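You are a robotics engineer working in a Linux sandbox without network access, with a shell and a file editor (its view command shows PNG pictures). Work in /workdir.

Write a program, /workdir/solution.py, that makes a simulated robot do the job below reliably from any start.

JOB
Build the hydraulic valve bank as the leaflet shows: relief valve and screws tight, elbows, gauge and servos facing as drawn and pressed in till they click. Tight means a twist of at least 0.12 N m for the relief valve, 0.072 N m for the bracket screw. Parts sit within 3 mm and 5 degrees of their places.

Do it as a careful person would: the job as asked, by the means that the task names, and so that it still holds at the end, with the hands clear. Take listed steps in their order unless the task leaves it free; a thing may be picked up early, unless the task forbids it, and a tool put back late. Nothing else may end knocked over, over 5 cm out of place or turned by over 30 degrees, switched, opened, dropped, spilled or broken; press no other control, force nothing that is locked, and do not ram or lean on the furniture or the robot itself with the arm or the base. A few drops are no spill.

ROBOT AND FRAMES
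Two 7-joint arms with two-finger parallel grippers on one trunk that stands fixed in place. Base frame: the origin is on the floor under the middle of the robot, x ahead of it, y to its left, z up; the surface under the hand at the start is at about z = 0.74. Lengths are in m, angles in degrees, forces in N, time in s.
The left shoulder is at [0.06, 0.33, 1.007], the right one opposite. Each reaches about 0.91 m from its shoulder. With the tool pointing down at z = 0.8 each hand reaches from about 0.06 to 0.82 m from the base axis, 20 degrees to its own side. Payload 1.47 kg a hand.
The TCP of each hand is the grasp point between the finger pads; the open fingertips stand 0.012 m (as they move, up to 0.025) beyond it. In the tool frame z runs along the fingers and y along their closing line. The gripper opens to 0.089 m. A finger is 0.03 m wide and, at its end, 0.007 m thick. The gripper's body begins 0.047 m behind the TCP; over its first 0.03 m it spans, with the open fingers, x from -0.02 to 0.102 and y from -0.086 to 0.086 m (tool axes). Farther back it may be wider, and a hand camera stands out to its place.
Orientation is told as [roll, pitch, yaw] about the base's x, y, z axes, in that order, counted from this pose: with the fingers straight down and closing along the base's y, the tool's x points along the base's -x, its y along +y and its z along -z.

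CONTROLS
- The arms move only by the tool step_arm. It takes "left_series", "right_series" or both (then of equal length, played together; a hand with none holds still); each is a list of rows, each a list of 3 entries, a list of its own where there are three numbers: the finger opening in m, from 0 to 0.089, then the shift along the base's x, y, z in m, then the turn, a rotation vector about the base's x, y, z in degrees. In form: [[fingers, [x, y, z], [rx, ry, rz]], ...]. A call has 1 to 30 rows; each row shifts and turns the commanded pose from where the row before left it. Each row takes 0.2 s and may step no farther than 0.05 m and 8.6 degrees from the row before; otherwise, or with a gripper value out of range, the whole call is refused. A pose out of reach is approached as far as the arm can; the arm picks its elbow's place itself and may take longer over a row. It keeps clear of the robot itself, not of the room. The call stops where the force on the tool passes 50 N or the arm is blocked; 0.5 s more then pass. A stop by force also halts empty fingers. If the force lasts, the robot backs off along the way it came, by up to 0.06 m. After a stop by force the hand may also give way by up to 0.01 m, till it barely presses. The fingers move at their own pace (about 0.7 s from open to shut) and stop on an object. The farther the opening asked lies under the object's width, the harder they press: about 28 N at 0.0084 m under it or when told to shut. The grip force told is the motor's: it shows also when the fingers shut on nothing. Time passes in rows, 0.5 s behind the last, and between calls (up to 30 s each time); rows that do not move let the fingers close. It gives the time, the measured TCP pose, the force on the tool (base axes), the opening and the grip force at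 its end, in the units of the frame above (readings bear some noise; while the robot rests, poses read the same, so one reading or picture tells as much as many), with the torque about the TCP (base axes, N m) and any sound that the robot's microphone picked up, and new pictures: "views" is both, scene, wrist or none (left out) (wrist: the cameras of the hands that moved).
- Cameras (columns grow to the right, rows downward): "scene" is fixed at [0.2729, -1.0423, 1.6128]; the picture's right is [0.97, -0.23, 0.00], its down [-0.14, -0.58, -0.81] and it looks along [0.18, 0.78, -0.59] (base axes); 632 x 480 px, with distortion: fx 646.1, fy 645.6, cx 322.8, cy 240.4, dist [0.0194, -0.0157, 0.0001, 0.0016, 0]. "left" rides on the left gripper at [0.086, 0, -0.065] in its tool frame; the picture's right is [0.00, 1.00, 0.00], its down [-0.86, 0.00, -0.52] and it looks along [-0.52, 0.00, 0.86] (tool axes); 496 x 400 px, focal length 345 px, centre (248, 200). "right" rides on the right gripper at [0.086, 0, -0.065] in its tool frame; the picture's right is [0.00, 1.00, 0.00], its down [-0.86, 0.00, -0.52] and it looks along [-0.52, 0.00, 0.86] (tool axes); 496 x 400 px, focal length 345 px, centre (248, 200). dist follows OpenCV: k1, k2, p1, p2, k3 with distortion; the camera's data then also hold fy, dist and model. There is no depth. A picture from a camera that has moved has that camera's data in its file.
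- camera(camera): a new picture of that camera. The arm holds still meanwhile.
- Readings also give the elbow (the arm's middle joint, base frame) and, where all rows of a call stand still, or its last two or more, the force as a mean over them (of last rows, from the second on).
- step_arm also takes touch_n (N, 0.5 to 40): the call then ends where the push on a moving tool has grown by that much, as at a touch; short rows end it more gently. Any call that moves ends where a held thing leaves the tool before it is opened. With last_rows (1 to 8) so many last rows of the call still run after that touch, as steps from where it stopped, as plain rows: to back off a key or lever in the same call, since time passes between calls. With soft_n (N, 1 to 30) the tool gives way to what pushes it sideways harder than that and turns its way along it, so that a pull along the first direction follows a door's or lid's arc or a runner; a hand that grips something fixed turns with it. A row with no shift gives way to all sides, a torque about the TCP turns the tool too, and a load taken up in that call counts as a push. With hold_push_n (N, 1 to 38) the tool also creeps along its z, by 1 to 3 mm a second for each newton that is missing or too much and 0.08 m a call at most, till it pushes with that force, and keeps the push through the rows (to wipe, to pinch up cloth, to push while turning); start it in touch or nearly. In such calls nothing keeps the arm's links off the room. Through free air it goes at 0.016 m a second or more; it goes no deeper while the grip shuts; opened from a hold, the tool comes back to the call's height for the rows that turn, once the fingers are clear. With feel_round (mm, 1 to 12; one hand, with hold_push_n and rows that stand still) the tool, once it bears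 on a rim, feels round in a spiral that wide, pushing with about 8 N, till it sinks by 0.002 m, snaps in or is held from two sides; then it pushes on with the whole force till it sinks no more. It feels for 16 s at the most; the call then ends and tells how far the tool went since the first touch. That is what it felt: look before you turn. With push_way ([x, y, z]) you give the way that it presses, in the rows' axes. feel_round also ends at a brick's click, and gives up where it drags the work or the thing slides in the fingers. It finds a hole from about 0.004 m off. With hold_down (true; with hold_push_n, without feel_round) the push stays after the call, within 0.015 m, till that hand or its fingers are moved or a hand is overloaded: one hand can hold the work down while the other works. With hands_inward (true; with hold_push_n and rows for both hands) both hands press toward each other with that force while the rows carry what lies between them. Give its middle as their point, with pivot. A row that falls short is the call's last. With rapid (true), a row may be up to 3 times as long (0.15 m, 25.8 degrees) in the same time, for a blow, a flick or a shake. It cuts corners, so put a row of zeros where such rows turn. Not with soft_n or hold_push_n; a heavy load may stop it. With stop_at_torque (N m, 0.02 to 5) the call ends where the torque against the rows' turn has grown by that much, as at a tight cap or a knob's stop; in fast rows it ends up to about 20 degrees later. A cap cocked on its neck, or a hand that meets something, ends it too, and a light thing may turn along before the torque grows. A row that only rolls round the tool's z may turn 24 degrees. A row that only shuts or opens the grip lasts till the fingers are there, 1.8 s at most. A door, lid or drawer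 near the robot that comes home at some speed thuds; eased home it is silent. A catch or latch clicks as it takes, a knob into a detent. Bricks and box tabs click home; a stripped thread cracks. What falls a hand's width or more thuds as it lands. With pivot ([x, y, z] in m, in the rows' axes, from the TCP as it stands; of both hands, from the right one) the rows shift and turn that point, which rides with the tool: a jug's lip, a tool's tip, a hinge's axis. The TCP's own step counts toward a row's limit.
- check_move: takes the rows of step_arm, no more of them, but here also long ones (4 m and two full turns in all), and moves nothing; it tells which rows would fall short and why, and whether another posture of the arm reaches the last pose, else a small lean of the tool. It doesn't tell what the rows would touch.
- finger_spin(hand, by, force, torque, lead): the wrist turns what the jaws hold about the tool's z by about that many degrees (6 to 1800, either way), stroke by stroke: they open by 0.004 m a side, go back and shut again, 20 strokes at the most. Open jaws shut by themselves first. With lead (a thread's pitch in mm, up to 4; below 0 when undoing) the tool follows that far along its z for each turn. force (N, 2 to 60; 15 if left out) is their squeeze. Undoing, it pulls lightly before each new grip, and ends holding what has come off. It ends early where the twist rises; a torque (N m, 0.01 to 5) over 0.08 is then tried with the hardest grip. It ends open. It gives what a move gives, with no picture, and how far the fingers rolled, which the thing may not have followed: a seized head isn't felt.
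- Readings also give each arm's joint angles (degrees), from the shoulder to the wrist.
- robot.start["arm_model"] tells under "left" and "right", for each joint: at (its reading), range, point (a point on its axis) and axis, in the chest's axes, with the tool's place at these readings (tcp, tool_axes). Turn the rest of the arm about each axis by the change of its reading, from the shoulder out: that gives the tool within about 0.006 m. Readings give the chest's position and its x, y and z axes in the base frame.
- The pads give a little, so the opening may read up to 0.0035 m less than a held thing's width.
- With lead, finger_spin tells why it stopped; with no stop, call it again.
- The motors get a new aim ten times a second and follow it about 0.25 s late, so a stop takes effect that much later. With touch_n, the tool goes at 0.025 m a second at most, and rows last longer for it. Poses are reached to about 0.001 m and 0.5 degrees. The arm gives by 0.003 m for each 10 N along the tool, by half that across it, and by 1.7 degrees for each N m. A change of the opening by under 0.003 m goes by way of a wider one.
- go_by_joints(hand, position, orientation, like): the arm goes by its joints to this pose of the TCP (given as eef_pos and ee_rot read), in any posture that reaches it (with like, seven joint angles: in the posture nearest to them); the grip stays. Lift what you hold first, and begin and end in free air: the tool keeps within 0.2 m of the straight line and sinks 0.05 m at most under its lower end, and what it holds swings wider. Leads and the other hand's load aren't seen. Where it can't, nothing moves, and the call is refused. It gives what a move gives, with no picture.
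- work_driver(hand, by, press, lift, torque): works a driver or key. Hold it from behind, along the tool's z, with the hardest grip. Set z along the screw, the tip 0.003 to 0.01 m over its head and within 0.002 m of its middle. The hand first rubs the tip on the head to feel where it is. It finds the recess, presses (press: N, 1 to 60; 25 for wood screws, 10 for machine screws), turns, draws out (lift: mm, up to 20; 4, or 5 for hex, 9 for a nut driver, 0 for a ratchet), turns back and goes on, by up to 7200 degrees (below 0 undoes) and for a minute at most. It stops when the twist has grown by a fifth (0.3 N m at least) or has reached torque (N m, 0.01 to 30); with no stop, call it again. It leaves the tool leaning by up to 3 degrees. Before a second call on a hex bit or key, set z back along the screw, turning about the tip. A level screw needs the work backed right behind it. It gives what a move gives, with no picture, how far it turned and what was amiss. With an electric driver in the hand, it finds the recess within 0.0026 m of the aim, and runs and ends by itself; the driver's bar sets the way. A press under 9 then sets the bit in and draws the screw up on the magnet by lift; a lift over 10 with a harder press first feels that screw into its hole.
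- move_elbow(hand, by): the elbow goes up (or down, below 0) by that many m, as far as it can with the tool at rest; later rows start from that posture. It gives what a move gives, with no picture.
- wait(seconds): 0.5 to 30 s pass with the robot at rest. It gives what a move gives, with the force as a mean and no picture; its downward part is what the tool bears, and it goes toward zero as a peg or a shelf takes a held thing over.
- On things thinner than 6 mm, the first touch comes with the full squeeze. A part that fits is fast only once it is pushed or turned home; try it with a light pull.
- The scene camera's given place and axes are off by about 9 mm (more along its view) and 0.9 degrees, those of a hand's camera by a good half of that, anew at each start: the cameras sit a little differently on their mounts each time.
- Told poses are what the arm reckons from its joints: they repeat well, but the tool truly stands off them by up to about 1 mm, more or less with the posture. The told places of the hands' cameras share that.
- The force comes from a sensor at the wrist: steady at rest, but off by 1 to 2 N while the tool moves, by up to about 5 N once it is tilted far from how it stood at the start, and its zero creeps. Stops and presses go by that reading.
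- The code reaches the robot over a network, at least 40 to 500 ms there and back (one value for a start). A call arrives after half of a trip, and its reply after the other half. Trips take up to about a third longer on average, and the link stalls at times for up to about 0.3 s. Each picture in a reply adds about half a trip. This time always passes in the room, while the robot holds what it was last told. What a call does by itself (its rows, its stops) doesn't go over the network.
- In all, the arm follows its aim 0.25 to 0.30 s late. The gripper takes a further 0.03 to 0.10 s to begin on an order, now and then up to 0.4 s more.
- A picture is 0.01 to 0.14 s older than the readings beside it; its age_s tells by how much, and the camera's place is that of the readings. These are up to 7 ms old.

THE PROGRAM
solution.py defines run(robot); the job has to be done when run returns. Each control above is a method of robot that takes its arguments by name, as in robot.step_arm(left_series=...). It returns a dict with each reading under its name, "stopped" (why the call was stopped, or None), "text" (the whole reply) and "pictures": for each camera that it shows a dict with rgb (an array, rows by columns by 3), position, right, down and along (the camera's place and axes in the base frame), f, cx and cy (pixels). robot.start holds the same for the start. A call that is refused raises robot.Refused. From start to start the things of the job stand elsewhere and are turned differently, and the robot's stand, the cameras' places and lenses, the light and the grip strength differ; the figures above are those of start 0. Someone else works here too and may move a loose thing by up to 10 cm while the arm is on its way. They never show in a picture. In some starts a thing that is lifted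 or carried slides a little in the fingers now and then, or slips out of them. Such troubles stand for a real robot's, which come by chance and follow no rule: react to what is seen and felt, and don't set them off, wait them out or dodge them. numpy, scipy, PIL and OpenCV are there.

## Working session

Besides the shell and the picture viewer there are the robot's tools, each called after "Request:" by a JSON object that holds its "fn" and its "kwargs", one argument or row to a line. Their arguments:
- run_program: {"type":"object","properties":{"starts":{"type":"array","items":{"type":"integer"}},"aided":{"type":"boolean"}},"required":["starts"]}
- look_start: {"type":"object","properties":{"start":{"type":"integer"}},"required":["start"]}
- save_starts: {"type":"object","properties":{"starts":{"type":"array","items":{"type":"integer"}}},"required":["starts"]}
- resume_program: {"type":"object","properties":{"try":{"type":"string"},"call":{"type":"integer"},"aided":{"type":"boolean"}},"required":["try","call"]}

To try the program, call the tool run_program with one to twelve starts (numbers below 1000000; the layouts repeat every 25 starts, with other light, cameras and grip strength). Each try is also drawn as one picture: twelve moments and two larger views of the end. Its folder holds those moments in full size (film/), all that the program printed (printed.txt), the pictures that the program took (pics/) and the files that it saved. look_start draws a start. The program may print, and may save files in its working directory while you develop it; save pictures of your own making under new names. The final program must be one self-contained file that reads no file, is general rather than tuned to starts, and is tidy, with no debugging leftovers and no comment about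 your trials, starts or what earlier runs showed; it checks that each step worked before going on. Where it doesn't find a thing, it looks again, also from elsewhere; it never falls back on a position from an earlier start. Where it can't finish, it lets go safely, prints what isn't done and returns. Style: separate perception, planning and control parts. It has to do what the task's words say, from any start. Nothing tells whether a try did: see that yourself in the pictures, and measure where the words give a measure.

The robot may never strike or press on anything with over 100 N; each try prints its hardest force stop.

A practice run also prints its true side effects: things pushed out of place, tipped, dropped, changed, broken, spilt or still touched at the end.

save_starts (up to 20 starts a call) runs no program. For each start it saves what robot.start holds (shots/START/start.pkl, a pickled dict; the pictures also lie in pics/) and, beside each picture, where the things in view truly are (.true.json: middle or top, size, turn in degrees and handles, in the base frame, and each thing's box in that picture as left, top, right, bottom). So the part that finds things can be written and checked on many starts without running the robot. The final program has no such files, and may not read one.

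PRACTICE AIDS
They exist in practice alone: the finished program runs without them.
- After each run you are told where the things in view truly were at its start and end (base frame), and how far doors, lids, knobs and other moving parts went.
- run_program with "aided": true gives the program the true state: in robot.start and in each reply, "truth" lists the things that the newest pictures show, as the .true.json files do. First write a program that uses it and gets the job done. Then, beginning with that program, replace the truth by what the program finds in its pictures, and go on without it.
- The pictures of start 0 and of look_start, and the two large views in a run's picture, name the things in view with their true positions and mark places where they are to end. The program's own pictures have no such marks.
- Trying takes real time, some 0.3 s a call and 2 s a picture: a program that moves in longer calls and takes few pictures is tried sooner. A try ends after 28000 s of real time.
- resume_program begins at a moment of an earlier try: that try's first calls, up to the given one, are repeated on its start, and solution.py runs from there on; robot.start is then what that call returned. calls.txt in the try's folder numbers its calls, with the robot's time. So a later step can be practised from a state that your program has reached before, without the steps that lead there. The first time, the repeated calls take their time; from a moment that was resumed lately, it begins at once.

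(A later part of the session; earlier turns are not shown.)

View /workdir/tmp/a.png

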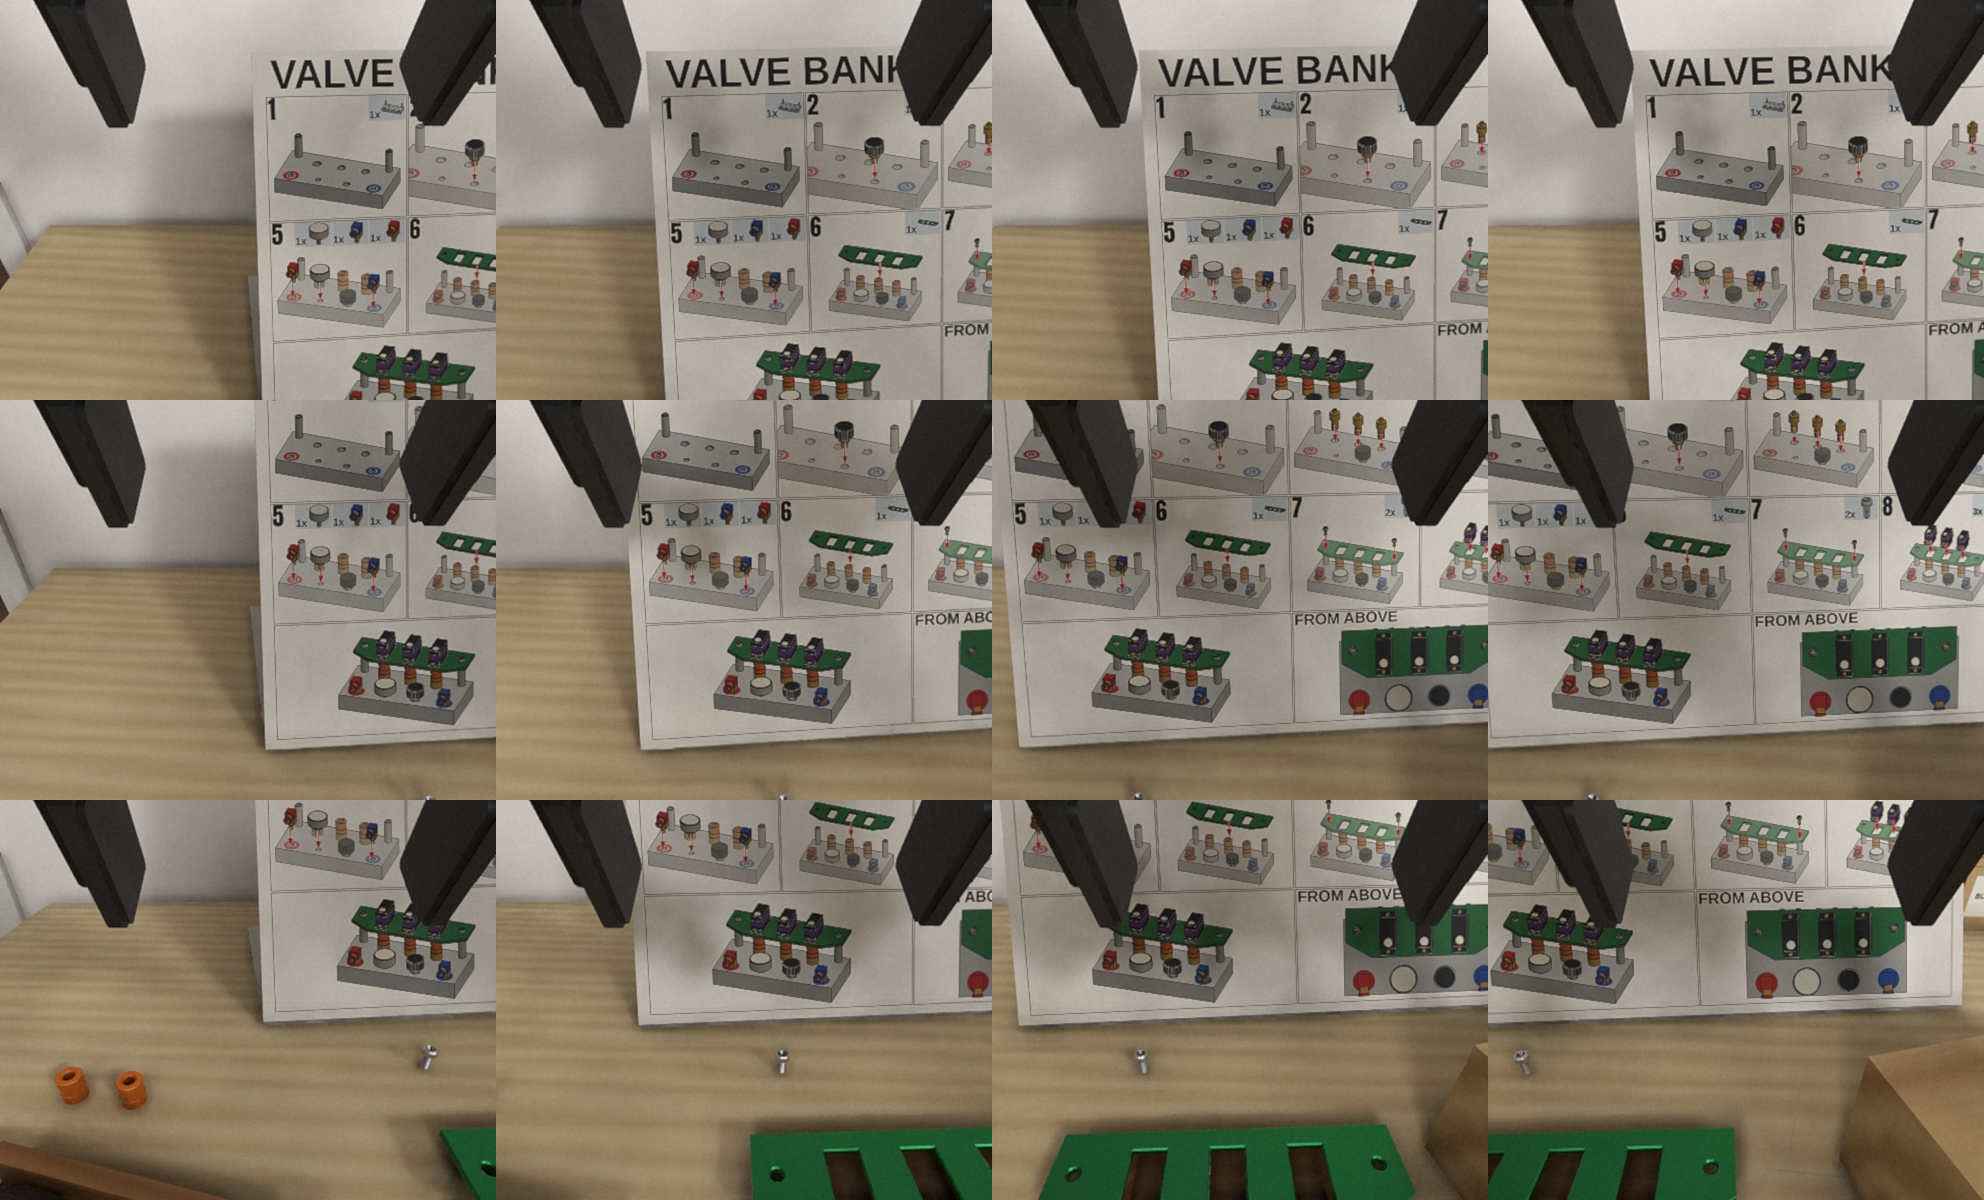

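```bash
cd /workdir; cat > dev/util.py <<'E'
import json, cv2, numpy as np, glob
def load(f):
    c=json.load(open(f[:-4]+'.json')); c={k:(np.array(v) if isinstance(v,list) else v) for k,v in c.items()}
    c['rgb']=cv2.imread(f)[:,:,::-1].copy(); return c
def ray(c,u,v):
    d=c['along']+c['right']*(u-c['cx'])/c['f']+c['down']*(v-c['cy'])/c['f']; return d/np.linalg.norm(d)
def onz(c,u,v,z):
    d=ray(c,u,v); return c['position']+d*(z-c['position'][2])/d[2]
def proj(c,p):
    q=np.asarray(p)-c['position']; z=q@c['along']
    return np.stack([c['cx']+c['f']*(q@c['right'])/z, c['cy']+c['f']*(q@c['down'])/z],-1)
def tri(obs):
    A=np.zeros((3,3));b=np.zeros(3)
    for c,u,v in obs:
        d=ray(c,u,v);M=np.eye(3)-np.outer(d,d);A+=M;b+=M@c['position']
    return np.linalg.solve(A,b)
def montage(ims,cols,out,scale=1):
    ims=[cv2.resize(np.ascontiguousarray(i),None,fx=scale,fy=scale,interpolation=cv2.INTER_CUBIC) if scale!=1 else i for i in ims]
    h=max(i.shape[0] for i in ims); w=max(i.shape[1] for i in ims)
    rows=(len(ims)+cols-1)//cols
    M=np.zeros((rows*h,cols*w,3),np.uint8)
    for k,i in enumerate(ims):
        if i.ndim==2: i=np.dstack([i]*3)
        M[k//cols*h:k//cols*h+i.shape[0],k%cols*w:k%cols*w+i.shape[1]]=i
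    cv2.imwrite(out,M[:,:,::-1])
E
python3 - <<'E'
import sys; sys.path.insert(0,'dev')
from util import *
fs=sorted(glob.glob('runs/004_start0/pics/*left.png'))[1:]
C=[load(f) for f in fs]
def o(k,U,V): return (C[k],495-(U-k%4*496),399-(V-k//4*400))
print('gauge',tri([o(6,1398,698),o(7,1859,698),o(10,1403,979),o(11,1806,981)]))
print('final gauge',tri([o(4,385,683),o(6,1140,682),o(8,384,956),o(10,1140,958)]))
print('step5 gauge',tri([o(0,320,270),o(4,320,553),o(6,1064,551),o(8,317,818)]))
E
```

```text
gauge [ 0.82865968 -0.15514841  0.76452942]
final gauge [0.82711777 0.04712035 0.78371022]
step5 gauge [0.87291376 0.09871386 0.87090977]
```

```bash
cd /workdir; cat runs/004_start0/calls.txt | head -12; cat > dev/base.py <<'E'
import numpy as np, cv2, math, pickle, time
from scipy.spatial.transform import Rotation as Rot
np.set_printoptions(precision=4, suppress=True, linewidth=150)
R0 = np.diag([-1., 1., -1.])
def ori(rpy): return Rot.from_euler('xyz', rpy, degrees=True).as_matrix() @ R0
def rpy(R): return Rot.from_matrix(R @ R0).as_euler('xyz', degrees=True)
def rz(a): return Rot.from_euler('z', a, degrees=True).as_matrix()
def ry(a): return Rot.from_euler('y', a, degrees=True).as_matrix()
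def rx(a): return Rot.from_euler('x', a, degrees=True).as_matrix()
def wrap(a): return (a+180)%360-180
CAM = np.array([0.086,0,-0.065]); ALONG=np.array([-0.517,0,0.856])
class Arm:
    def __init__(s, robot, name):
        s.robot, s.name = robot, name
        s.take(robot.start); s.grip = s.gap
    def take(s, r):
        n = s.name
        s.r = r
        s.p = np.array(r[n+'_eef_pos']); s.R = ori(r[n+'_ee_rot']); s.gap = r[n+'_finger_gap']; s.f = np.array(r[n+'_force'])
        s.q = np.array(r[n+'_joint angles']); s.t=np.array(r[n+'_wrist_torque'])
        return r
    def show(s, tag=''):
        extra=[l for l in s.r['text'].split('\n') if not l.startswith(('left','right','chest','time_s','truth'))]
        print(f"{tag}: t{s.r['time_s']} p{s.p} r{s.r[s.name+'_ee_rot']} f{s.f} tq{s.t} gap{s.gap} g{s.r[s.name+'_gripper_force']}", ' | '.join(extra))
    def step(s, rows, **kw):
        return s.take(s.robot.step_arm(**{s.name+'_series': rows}, **kw))
    def by(s, d=(0,0,0), rv=(0,0,0), grip=None, lin=0.04, ang=8, n=None, **kw):
        if grip is not None: s.grip = grip
        d=np.array(d,float); rv=np.array(rv,float)
        n = n or max(1, int(np.ceil(max(np.linalg.norm(d)/lin, np.linalg.norm(rv)/ang))))
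        row = [min(s.grip,0.089), (d/n).tolist(), (rv/n).tolist()]
        while n > 0:
            r = s.step([row]*min(n,30), **kw); n -= 30
            if r['stopped']: break
        return r
    def go(s, p, R=None, **kw):
        d = np.array(p) - s.p
        rv = np.zeros(3) if R is None else Rot.from_matrix(R @ s.R.T).as_rotvec(degrees=True)
        r = s.by(d, rv, **kw)
        if r['stopped'] or np.linalg.norm(s.p-p)>0.004: s.show('SHORT of %s'%np.array(p))
        return r
    def jgo(s, p, R, like=None):
        kw={} if like is None else {'like':[float(x) for x in like]}
        try:
            return s.take(s.robot.go_by_joints(hand=s.name, position=[float(x) for x in p], orientation=rpy(R).tolist(), **kw))
        except s.robot.Refused as e:
            print('REFUSED', e); return None
    def fingers(s, g): return s.by(grip=g)
    def pic(s): return s.robot.camera(camera=s.name)['pictures'][s.name]
    def aim(s, target, yaw, pitch, dist):
        R = ori([0,pitch,yaw])
        return np.array(target) - R@ALONG*dist - R@CAM, R
def truth(robot, name):
    return [t for t in robot.start['truth'] if t['name']==name]
E
cat dev/base.py > solution.py; cat >> solution.py <<'E'
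def run(robot):
    L, R = Arm(robot,'left'), Arm(robot,'right')
    t0=time.time()
    L.go([0.40,0.35,1.05])
    R.go([0.50,-0.10,1.02])
    blk=np.array([0.601,-0.065,0.762])
    for yaw,pitch,dist in [(0,31,0.2),(0,31,0.14),(0,0,0.16),(0,-30,0.17)]:
        p,Rm=R.aim(blk,yaw,pitch,dist); R.go(p,Rm); R.show('blk'); R.pic(); print(time.time()-t0)
    R.go([0.55,-0.06,1.0],ori([0,0,0]))
    for yaw,pitch,dist in [(0,31,0.17)]:
        p,Rm=R.aim([0.715,-0.041,0.758],yaw,pitch,dist); R.go(p,Rm); R.show('plate'); R.pic()
    R.go([0.55,-0.06,1.0],ori([0,0,0]))
    for tg in ([0.501,-0.063,0.747],[0.471,-0.150,0.746],[0.509,-0.334,0.754],[0.513,-0.433,0.748]):
        for yaw,pitch,dist in [(0,31,0.125),(0,-20,0.135)]:
            p,Rm=R.aim(tg,yaw,pitch,dist); R.go(p+[0,0,0.03],Rm); R.go(p,Rm); R.show('part'); R.pic(); R.by([0,0,0.05])
    print(R.r['text'])
    # does a call start from the commanded or from the measured pose?
    R.by([0,0,0.1]); R.show('a')
    for i in range(4): R.by([0,0,0]); R.show('still')
    for i in range(4): R.by([0.0003,0,0]); R.show('0.3mm')
    r=robot.check_move(right_series=[[0.089,[0,0,0],[0,0,-90]],[0.089,[0.6,0,0],[0,0,0]]]); print(r['text'], r.keys())
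    r=robot.check_move(right_series=[[0.089,[0,0,0],[0,0,90]]]); print(r['text'])
    print(time.time()-t0)
E
```

```text
1 2.5 s step_arm
2 5.3 s step_arm
3 5.5 s camera
4 7.3 s step_arm
5 7.6 s camera
6 8.8 s step_arm
7 9.0 s camera
8 10.2 s step_arm
9 10.5 s camera
10 12.4 s step_arm
11 12.7 s camera
12 14.4 s step_arm
```

Request:
{"fn": "run_program", "kwargs": {
  "starts": [1]
}}

```text
start 1: the program ran to its end; ended at 57 s after 57 calls; force stops 0; side effects: none; picture: runs/005_start1/film.png
truly, at the start (base frame, m): valve block middle [0.601, -0.065, 0.767], turned -89.0 degrees; valve spool middle [0.613, 0.074, 0.756], turned -48.0 degrees; shaft coupling middle [0.737, 0.139, 0.748], turned -124.0 degrees; valve spool middle [0.588, 0.269, 0.756], turned 43.0 degrees; shaft coupling middle [0.718, 0.098, 0.748], turned -119.0 degrees; valve spool middle [0.654, 0.289, 0.756], turned 118.0 degrees; shaft coupling middle [0.799, 0.044, 0.748], turned 81.0 degrees; servo plate middle [0.715, -0.041, 0.754], turned -66.0 degrees; valve servo middle [0.501, -0.063, 0.747], turned -166.0 degrees; valve servo middle [0.492, 0.04, 0.747], turned -50.0 degrees; valve servo middle [0.625, 0.322, 0.747], turned -86.0 degrees; red elbow middle [0.623, -0.395, 0.746], turned 10.0 degrees; blue elbow middle [0.471, -0.15, 0.746], turned 80.0 degrees; pressure gauge middle [0.509, -0.334, 0.754], turned 115.0 degrees; relief valve middle [0.649, -0.28, 0.754], turned -83.0 degrees; bracket screw middle [0.513, -0.433, 0.748], turned -116.0 degrees
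truly, at the end (base frame, m): valve block middle [0.601, -0.065, 0.767], turned -89.0 degrees; valve spool middle [0.613, 0.074, 0.756], turned -48.0 degrees; shaft coupling middle [0.737, 0.139, 0.748], turned -124.0 degrees; valve spool middle [0.588, 0.269, 0.756], turned 43.0 degrees; shaft coupling middle [0.718, 0.098, 0.748], turned -119.0 degrees; valve spool middle [0.654, 0.289, 0.756], turned 118.0 degrees; shaft coupling middle [0.799, 0.044, 0.748], turned 81.0 degrees; servo plate middle [0.715, -0.041, 0.754], turned -66.0 degrees; valve servo middle [0.501, -0.063, 0.747], turned -166.0 degrees; valve servo middle [0.492, 0.04, 0.747], turned -50.0 degrees; valve servo middle [0.625, 0.322, 0.747], turned -86.0 degrees; red elbow middle [0.623, -0.395, 0.746], turned 10.0 degrees; blue elbow middle [0.471, -0.15, 0.746], turned 80.0 degrees; pressure gauge middle [0.509, -0.334, 0.754], turned 115.0 degrees; relief valve middle [0.649, -0.28, 0.754], turned -83.0 degrees; bracket screw middle [0.513, -0.433, 0.748], turned -116.0 degrees
346  0.8071] r[0.4, -19.9, 0.1] f[-0.1 -0.5  0.4] tq[ 0.06 -0.01  0.  ] gap0.089 g0.1 
part: t43.3 p[ 0.5521 -0.4343  0.772 ] r[-0.3, 31.0, 0.1] f[-0.3  0.8 -0.8] tq[-0.11  0.07  0.08] gap0.089 g0.0 
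part: t47.3 p[ 0.5113 -0.4331  0.8013] r[0.0, -19.9, 0.0] f[ 0.  -0.5  0.5] tq[0.08 0.   0.01] gap0.089 g0.1 
time_s: 48.5
left_eef_pos: [0.4003, 0.3491, 1.0499]
left_ee_rot: [0.0, 0.0, 0.0]
left_force: [0.0, 0.0, -0.2]
left_wrist_torque: [0.01, 0.0, 0.0]
left_finger_gap: 0.089
left_gripper_force: 0.1
left_joint angles: [37.6, -32.8, -31.2, 128.4, -16.6, 80.9, -166.7]
left_elbow: [-0.0192, 0.425, 1.278]
right_eef_pos: [0.5108, -0.4327, 0.8509]
right_ee_rot: [0.0, -20.0, -0.1]
right_force: [-0.3, -0.3, 0.4]
right_wrist_torque: [0.04, -0.05, 0.0]
right_finger_gap: 0.089
right_gripper_force: 0.0
right_joint angles: [77.3, -77.5, -83.7, 138.4, -89.3, 68.8, -141.3]
right_elbow: [0.0481, -0.619, 1.076]
right joints allow a turn about the tool's z of: [310.0, -30.0]
chest position: [0.0, 0.0, 1.007]
chest axes: [[1.0, 0.0, 0.0], [0.0, 1.0, 0.0], [0.0, 0.0, 1.0]]
a: t50.5 p[ 0.5116 -0.4337  0.9498] r[0.0, -19.9, 0.0] f[ 0.1 -0.5  0.5] tq[0.08 0.01 0.01] gap0.089 g0.1 
still: t51.3 p[ 0.5116 -0.4337  0.9501] r[0.0, -20.0, 0.0] f[ 0.1 -0.1  0.5] tq[ 0.03  0.02 -0.01] gap0.089 g0.0 
still: t52.1 p[ 0.5116 -0.4337  0.95  ] r[0.0, -20.0, 0.0] f[ 0.  -0.3  0.6] tq[ 0.05  0.   -0.01] gap0.089 g0.1 
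still: t52.9 p[ 0.5116 -0.4337  0.9501] r[0.0, -20.0, 0.0] f[-0.2 -0.2  0.5] tq[ 0.04 -0.01  0.  ] gap0.089 g0.2 
still: t53.7 p[ 0.5116 -0.4337  0.95  ] r[0.0, -20.0, 0.0] f[ 0.1 -0.1  0.6] tq[ 0.02  0.02 -0.02] gap0.089 g0.0 
0.3mm: t54.5 p[ 0.5116 -0.4337  0.9501] r[0.0, -20.0, 0.0] f[-0.1 -0.1  0.4] tq[ 0.03 -0.01 -0.01] gap0.089 g0.1 
0.3mm: t55.4 p[ 0.5116 -0.4337  0.95  ] r[0.0, -20.0, 0.0] f[-0.3 -0.1  0.4] tq[ 0.03 -0.03 -0.01] gap0.089 g0.0 
0.3mm: t56.2 p[ 0.5124 -0.4335  0.9498] r[0.0, -19.9, 0.0] f[-0.2 -0.2  0.6] tq[ 0.04 -0.02 -0.01] gap0.089 g0.0 
0.3mm: t57.1 p[ 0.5124 -0.4335  0.9499] r[0.0, -20.0, 0.0] f[ 0.1 -0.3  0.4] tq[ 0.04  0.01 -0.01] gap0.089 g0.1 
right hand would fall short: row 2 (row 2: the arm is stretched; short by 0.353 m and 0.0 degrees; no clear posture reaches the last pose from here) dict_keys(['stopped', 'text', 'right hand would fall short', 'pictures'])
right hand would fall short: row 1 (row 1: joint 2, 7 at its end (1 is at the shoulder); short by 0.0 m and 59.0 degrees; another posture of the arm reaches the last pose)
50.18597054481506
```

```bash
cd /workdir; d=$(ls -d runs/* | tail -1); cat $d/printed.txt | head -60; python3 - <<'E'
import sys; sys.path.insert(0,'dev')
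from util import *
d=sorted(glob.glob('runs/*'))[-1]
fs=sorted(glob.glob(d+'/pics/*right.png'))[1:]
montage([load(f)['rgb'][::-1,::-1] for f in fs[:12]],4,'tmp/a.png')
E
```

```text
SHORT of [ 0.6408 -0.065   0.862 ]: t8.0 p[ 0.6009 -0.0769  0.9052] r[0.4, 22.2, -0.2] f[-0.2  0.7 -0.4] tq[-0.1   0.03  0.05] gap0.089 g0.0 
blk: t8.0 p[ 0.6009 -0.0769  0.9052] r[0.4, 22.2, -0.2] f[-0.2  0.7 -0.4] tq[-0.1   0.03  0.05] gap0.089 g0.0 
5.511968374252319
SHORT of [ 0.6409 -0.065   0.802 ]: t8.9 p[ 0.6018 -0.0764  0.9024] r[0.4, 22.3, -0.1] f[-0.1  0.9 -0.5] tq[-0.12  0.05  0.07] gap0.089 g0.0 
blk: t8.9 p[ 0.6018 -0.0764  0.9024] r[0.4, 22.3, -0.1] f[-0.1  0.9 -0.5] tq[-0.12  0.05  0.07] gap0.089 g0.0 
6.5424957275390625
blk: t10.4 p[ 0.604  -0.065   0.8342] r[-0.1, 0.2, -0.3] f[-0.1  0.3  0.1] tq[-0.04 -0.01  0.  ] gap0.089 g0.0 
8.345885753631592
blk: t11.9 p[ 0.5595 -0.0652  0.83  ] r[-0.1, -30.1, 0.0] f[-0.5 -0.7  0.7] tq[ 0.08 -0.05  0.03] gap0.089 g0.0 
10.57225489616394
SHORT of [ 0.7549 -0.041   0.828 ]: t15.0 p[ 0.6231 -0.0534  0.9374] r[0.0, 11.3, 0.1] f[ 0.1  0.4 -0.3] tq[-0.06  0.03  0.02] gap0.089 g0.0 
plate: t15.0 p[ 0.6231 -0.0534  0.9374] r[0.0, 11.3, 0.1] f[ 0.1  0.4 -0.3] tq[-0.06  0.03  0.02] gap0.089 g0.0 
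part: t19.0 p[ 0.5413 -0.0626  0.7719] r[0.1, 30.9, 0.0] f[-0.5  0.9 -0.8] tq[-0.12  0.02  0.09] gap0.089 g0.0 
part: t23.0 p[ 0.4987 -0.0627  0.7987] r[-0.3, -20.0, 0.0] f[-0.2 -0.4  0.4] tq[ 0.06 -0.03  0.01] gap0.089 g0.0 
SHORT of [ 0.511 -0.15   0.771]: t26.9 p[ 0.5134 -0.1515  0.7778] r[-1.2, 30.5, -0.6] f[ 0.7 -1.9 12.1] tq[-0.79  0.    0.18] gap0.0896 g1.8 
part: t26.9 p[ 0.5134 -0.1515  0.7778] r[-1.2, 30.5, -0.6] f[ 0.7 -1.9 12.1] tq[-0.79  0.    0.18] gap0.0896 g1.8 
part: t30.8 p[ 0.4689 -0.1494  0.7992] r[0.2, -20.2, -0.1] f[-0.3 -0.2  0.4] tq[ 0.04 -0.05  0.  ] gap0.089 g0.1 
part: t34.8 p[ 0.5489 -0.3345  0.778 ] r[0.0, 31.0, 0.3] f[-0.5  1.2 -0.8] tq[-0.14  0.04  0.12] gap0.089 g0.1 
part: t39.0 p[ 0.507  -0.3346  0.8071] r[0.4, -19.9, 0.1] f[-0.1 -0.5  0.4] tq[ 0.06 -0.01  0.  ] gap0.089 g0.1 
part: t43.3 p[ 0.5521 -0.4343  0.772 ] r[-0.3, 31.0, 0.1] f[-0.3  0.8 -0.8] tq[-0.11  0.07  0.08] gap0.089 g0.0 
part: t47.3 p[ 0.5113 -0.4331  0.8013] r[0.0, -19.9, 0.0] f[ 0.  -0.5  0.5] tq[0.08 0.   0.01] gap0.089 g0.1 
time_s: 48.5
left_eef_pos: [0.4003, 0.3491, 1.0499]
left_ee_rot: [0.0, 0.0, 0.0]
left_force: [0.0, 0.0, -0.2]
left_wrist_torque: [0.01, 0.0, 0.0]
left_finger_gap: 0.089
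left_gripper_force: 0.1
left_joint angles: [37.6, -32.8, -31.2, 128.4, -16.6, 80.9, -166.7]
left_elbow: [-0.0192, 0.425, 1.278]
right_eef_pos: [0.5108, -0.4327, 0.8509]
right_ee_rot: [0.0, -20.0, -0.1]
right_force: [-0.3, -0.3, 0.4]
right_wrist_torque: [0.04, -0.05, 0.0]
right_finger_gap: 0.089
right_gripper_force: 0.0
right_joint angles: [77.3, -77.5, -83.7, 138.4, -89.3, 68.8, -141.3]
right_elbow: [0.0481, -0.619, 1.076]
right joints allow a turn about the tool's z of: [310.0, -30.0]
chest position: [0.0, 0.0, 1.007]
chest axes: [[1.0, 0.0, 0.0], [0.0, 1.0, 0.0], [0.0, 0.0, 1.0]]
a: t50.5 p[ 0.5116 -0.4337  0.9498] r[0.0, -19.9, 0.0] f[ 0.1 -0.5  0.5] tq[0.08 0.01 0.01] gap0.089 g0.1 
still: t51.3 p[ 0.5116 -0.4337  0.9501] r[0.0, -20.0, 0.0] f[ 0.1 -0.1  0.5] tq[ 0.03  0.02 -0.01] gap0.089 g0.0 
still: t52.1 p[ 0.5116 -0.4337  0.95  ] r[0.0, -20.0, 0.0] f[ 0.  -0.3  0.6] tq[ 0.05  0.   -0.01] gap0.089 g0.1 
still: t52.9 p[ 0.5116 -0.4337  0.9501] r[0.0, -20.0, 0.0] f[-0.2 -0.2  0.5] tq[ 0.04 -0.01  0.  ] gap0.089 g0.2 
still: t53.7 p[ 0.5116 -0.4337  0.95  ] r[0.0, -20.0, 0.0] f[ 0.1 -0.1  0.6] tq[ 0.02  0.02 -0.02] gap0.089 g0.0 
0.3mm: t54.5 p[ 0.5116 -0.4337  0.9501] r[0.0, -20.0, 0.0] f[-0.1 -0.1  0.4] tq[ 0.03 -0.01 -0.01] gap0.089 g0.1 
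0.3mm: t55.4 p[ 0.5116 -0.4337  0.95  ] r[0.0, -20.0, 0.0] f[-0.3 -0.1  0.4] tq[ 0.03 -0.03 -0.01] gap0.089 g0.0 
0.3mm: t56.2 p[ 0.5124 -0.4335  0.9498] r[0.0, -19.9, 0.0] f[-0.2 -0.2  0.6] tq[ 0.04 -0.02 -0.01] gap0.089 g0.0 
0.3mm: t57.1 p[ 0.5124 -0.4335  0.9499] r[0.0, -20.0, 0.0] f[ 0.1 -0.3  0.4] tq[ 0.04  0.01 -0.01] gap0.089 g0.1 
right hand would fall short: row 2 (row 2: the arm is stretched; short by 0.353 m and 0.0 degrees; no clear posture reaches the last pose from here) dict_keys(['stopped', 'text', 'right hand would fall short', 'pictures'])
right hand would fall short: row 1 (row 1: joint 2, 7 at its end (1 is at the shoulder); short by 0.0 m and 59.0 degrees; another posture of the arm reaches the last pose)
50.18597054481506
```

View /workdir/tmp/a.png

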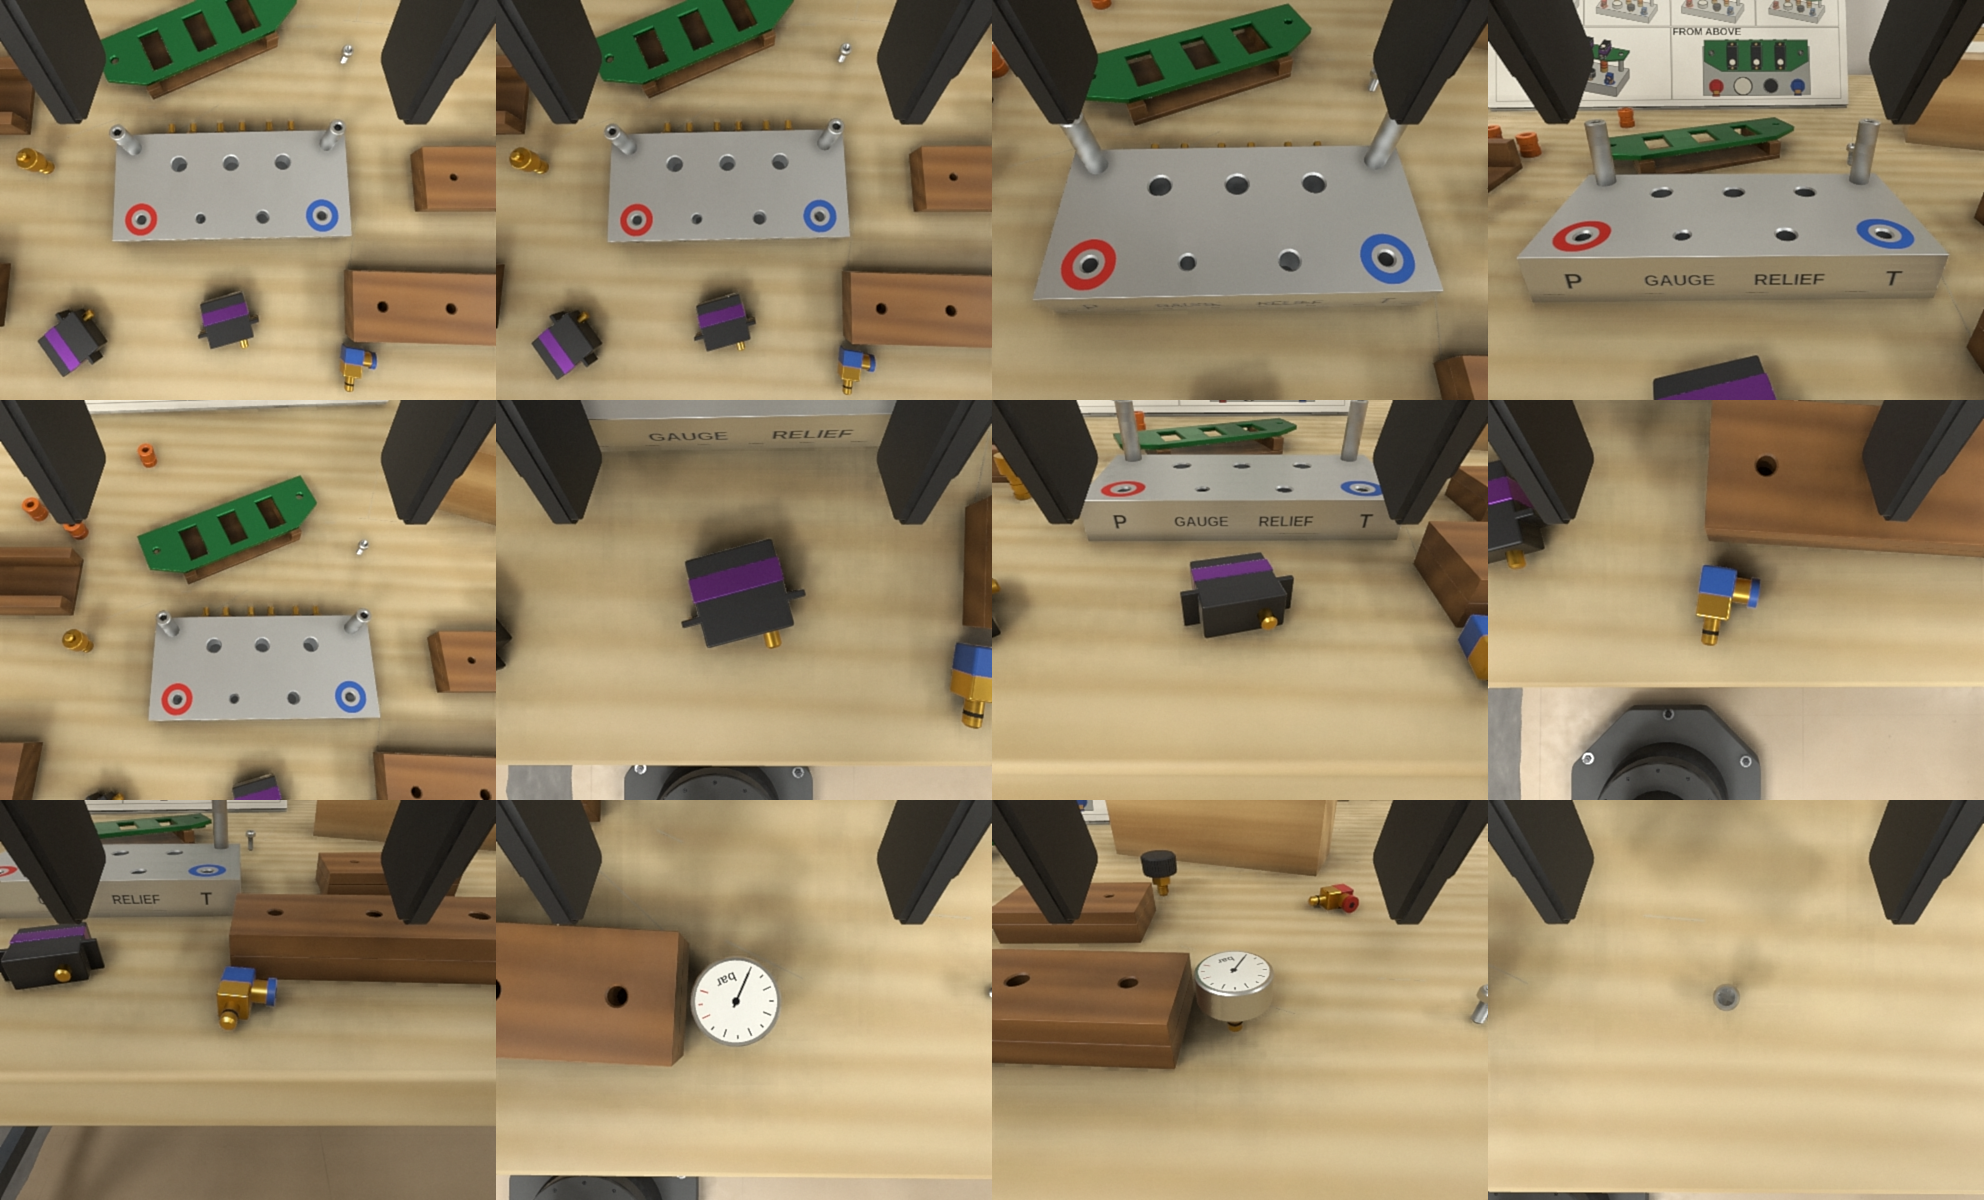

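```bash
cd /workdir; cat dev/base.py > solution.py; cat >> solution.py <<'E'
def run(robot):
    L, R = Arm(robot,'left'), Arm(robot,'right')
    t0=time.time(); print('wall',t0)
    L.go([0.40,0.30,1.05])
    R.go([0.42,-0.15,1.0])
    # left camera looks along -y at the right hand
    tgt=np.array([0.42,-0.15,1.10])
    p,Rm=L.aim(tgt,-90,-50,0.40)
    L.go(p,Rm); L.show('L')
    L.pic()
    R.fingers(0.02); L.pic()
    R.by(rv=[0,0,-90],grip=0.089); R.show('R'); L.pic()
    R.fingers(0.03); L.pic()
    R.by(rv=[0,0,-90],grip=0.089); R.show('R'); L.pic()
    R.by(rv=[0,0,180],grip=0.089); R.show('R')
    for g in (0.089,0.06,0.04,0.02,0.0):
        R.fingers(g); R.show('g'); R.pic()
    R.go([0.45,-0.52,1.0],ori([0,0,-30]))
    R.go([0.50,-0.52,0.78])
    for g in (0.0,0.015,0.03,0.045,0.06,0.075,0.089):
        R.fingers(g)
        R.by([0,0,-0.04],touch_n=3,lin=0.002); R.show('touch %s'%g)
        R.take(robot.wait(seconds=0.5)); R.show('   rest')
        R.go([0.50,-0.52,0.775])
    R.by([0,0,0.1])
    print(time.time()-t0)
E
```

```text
(no output)
```

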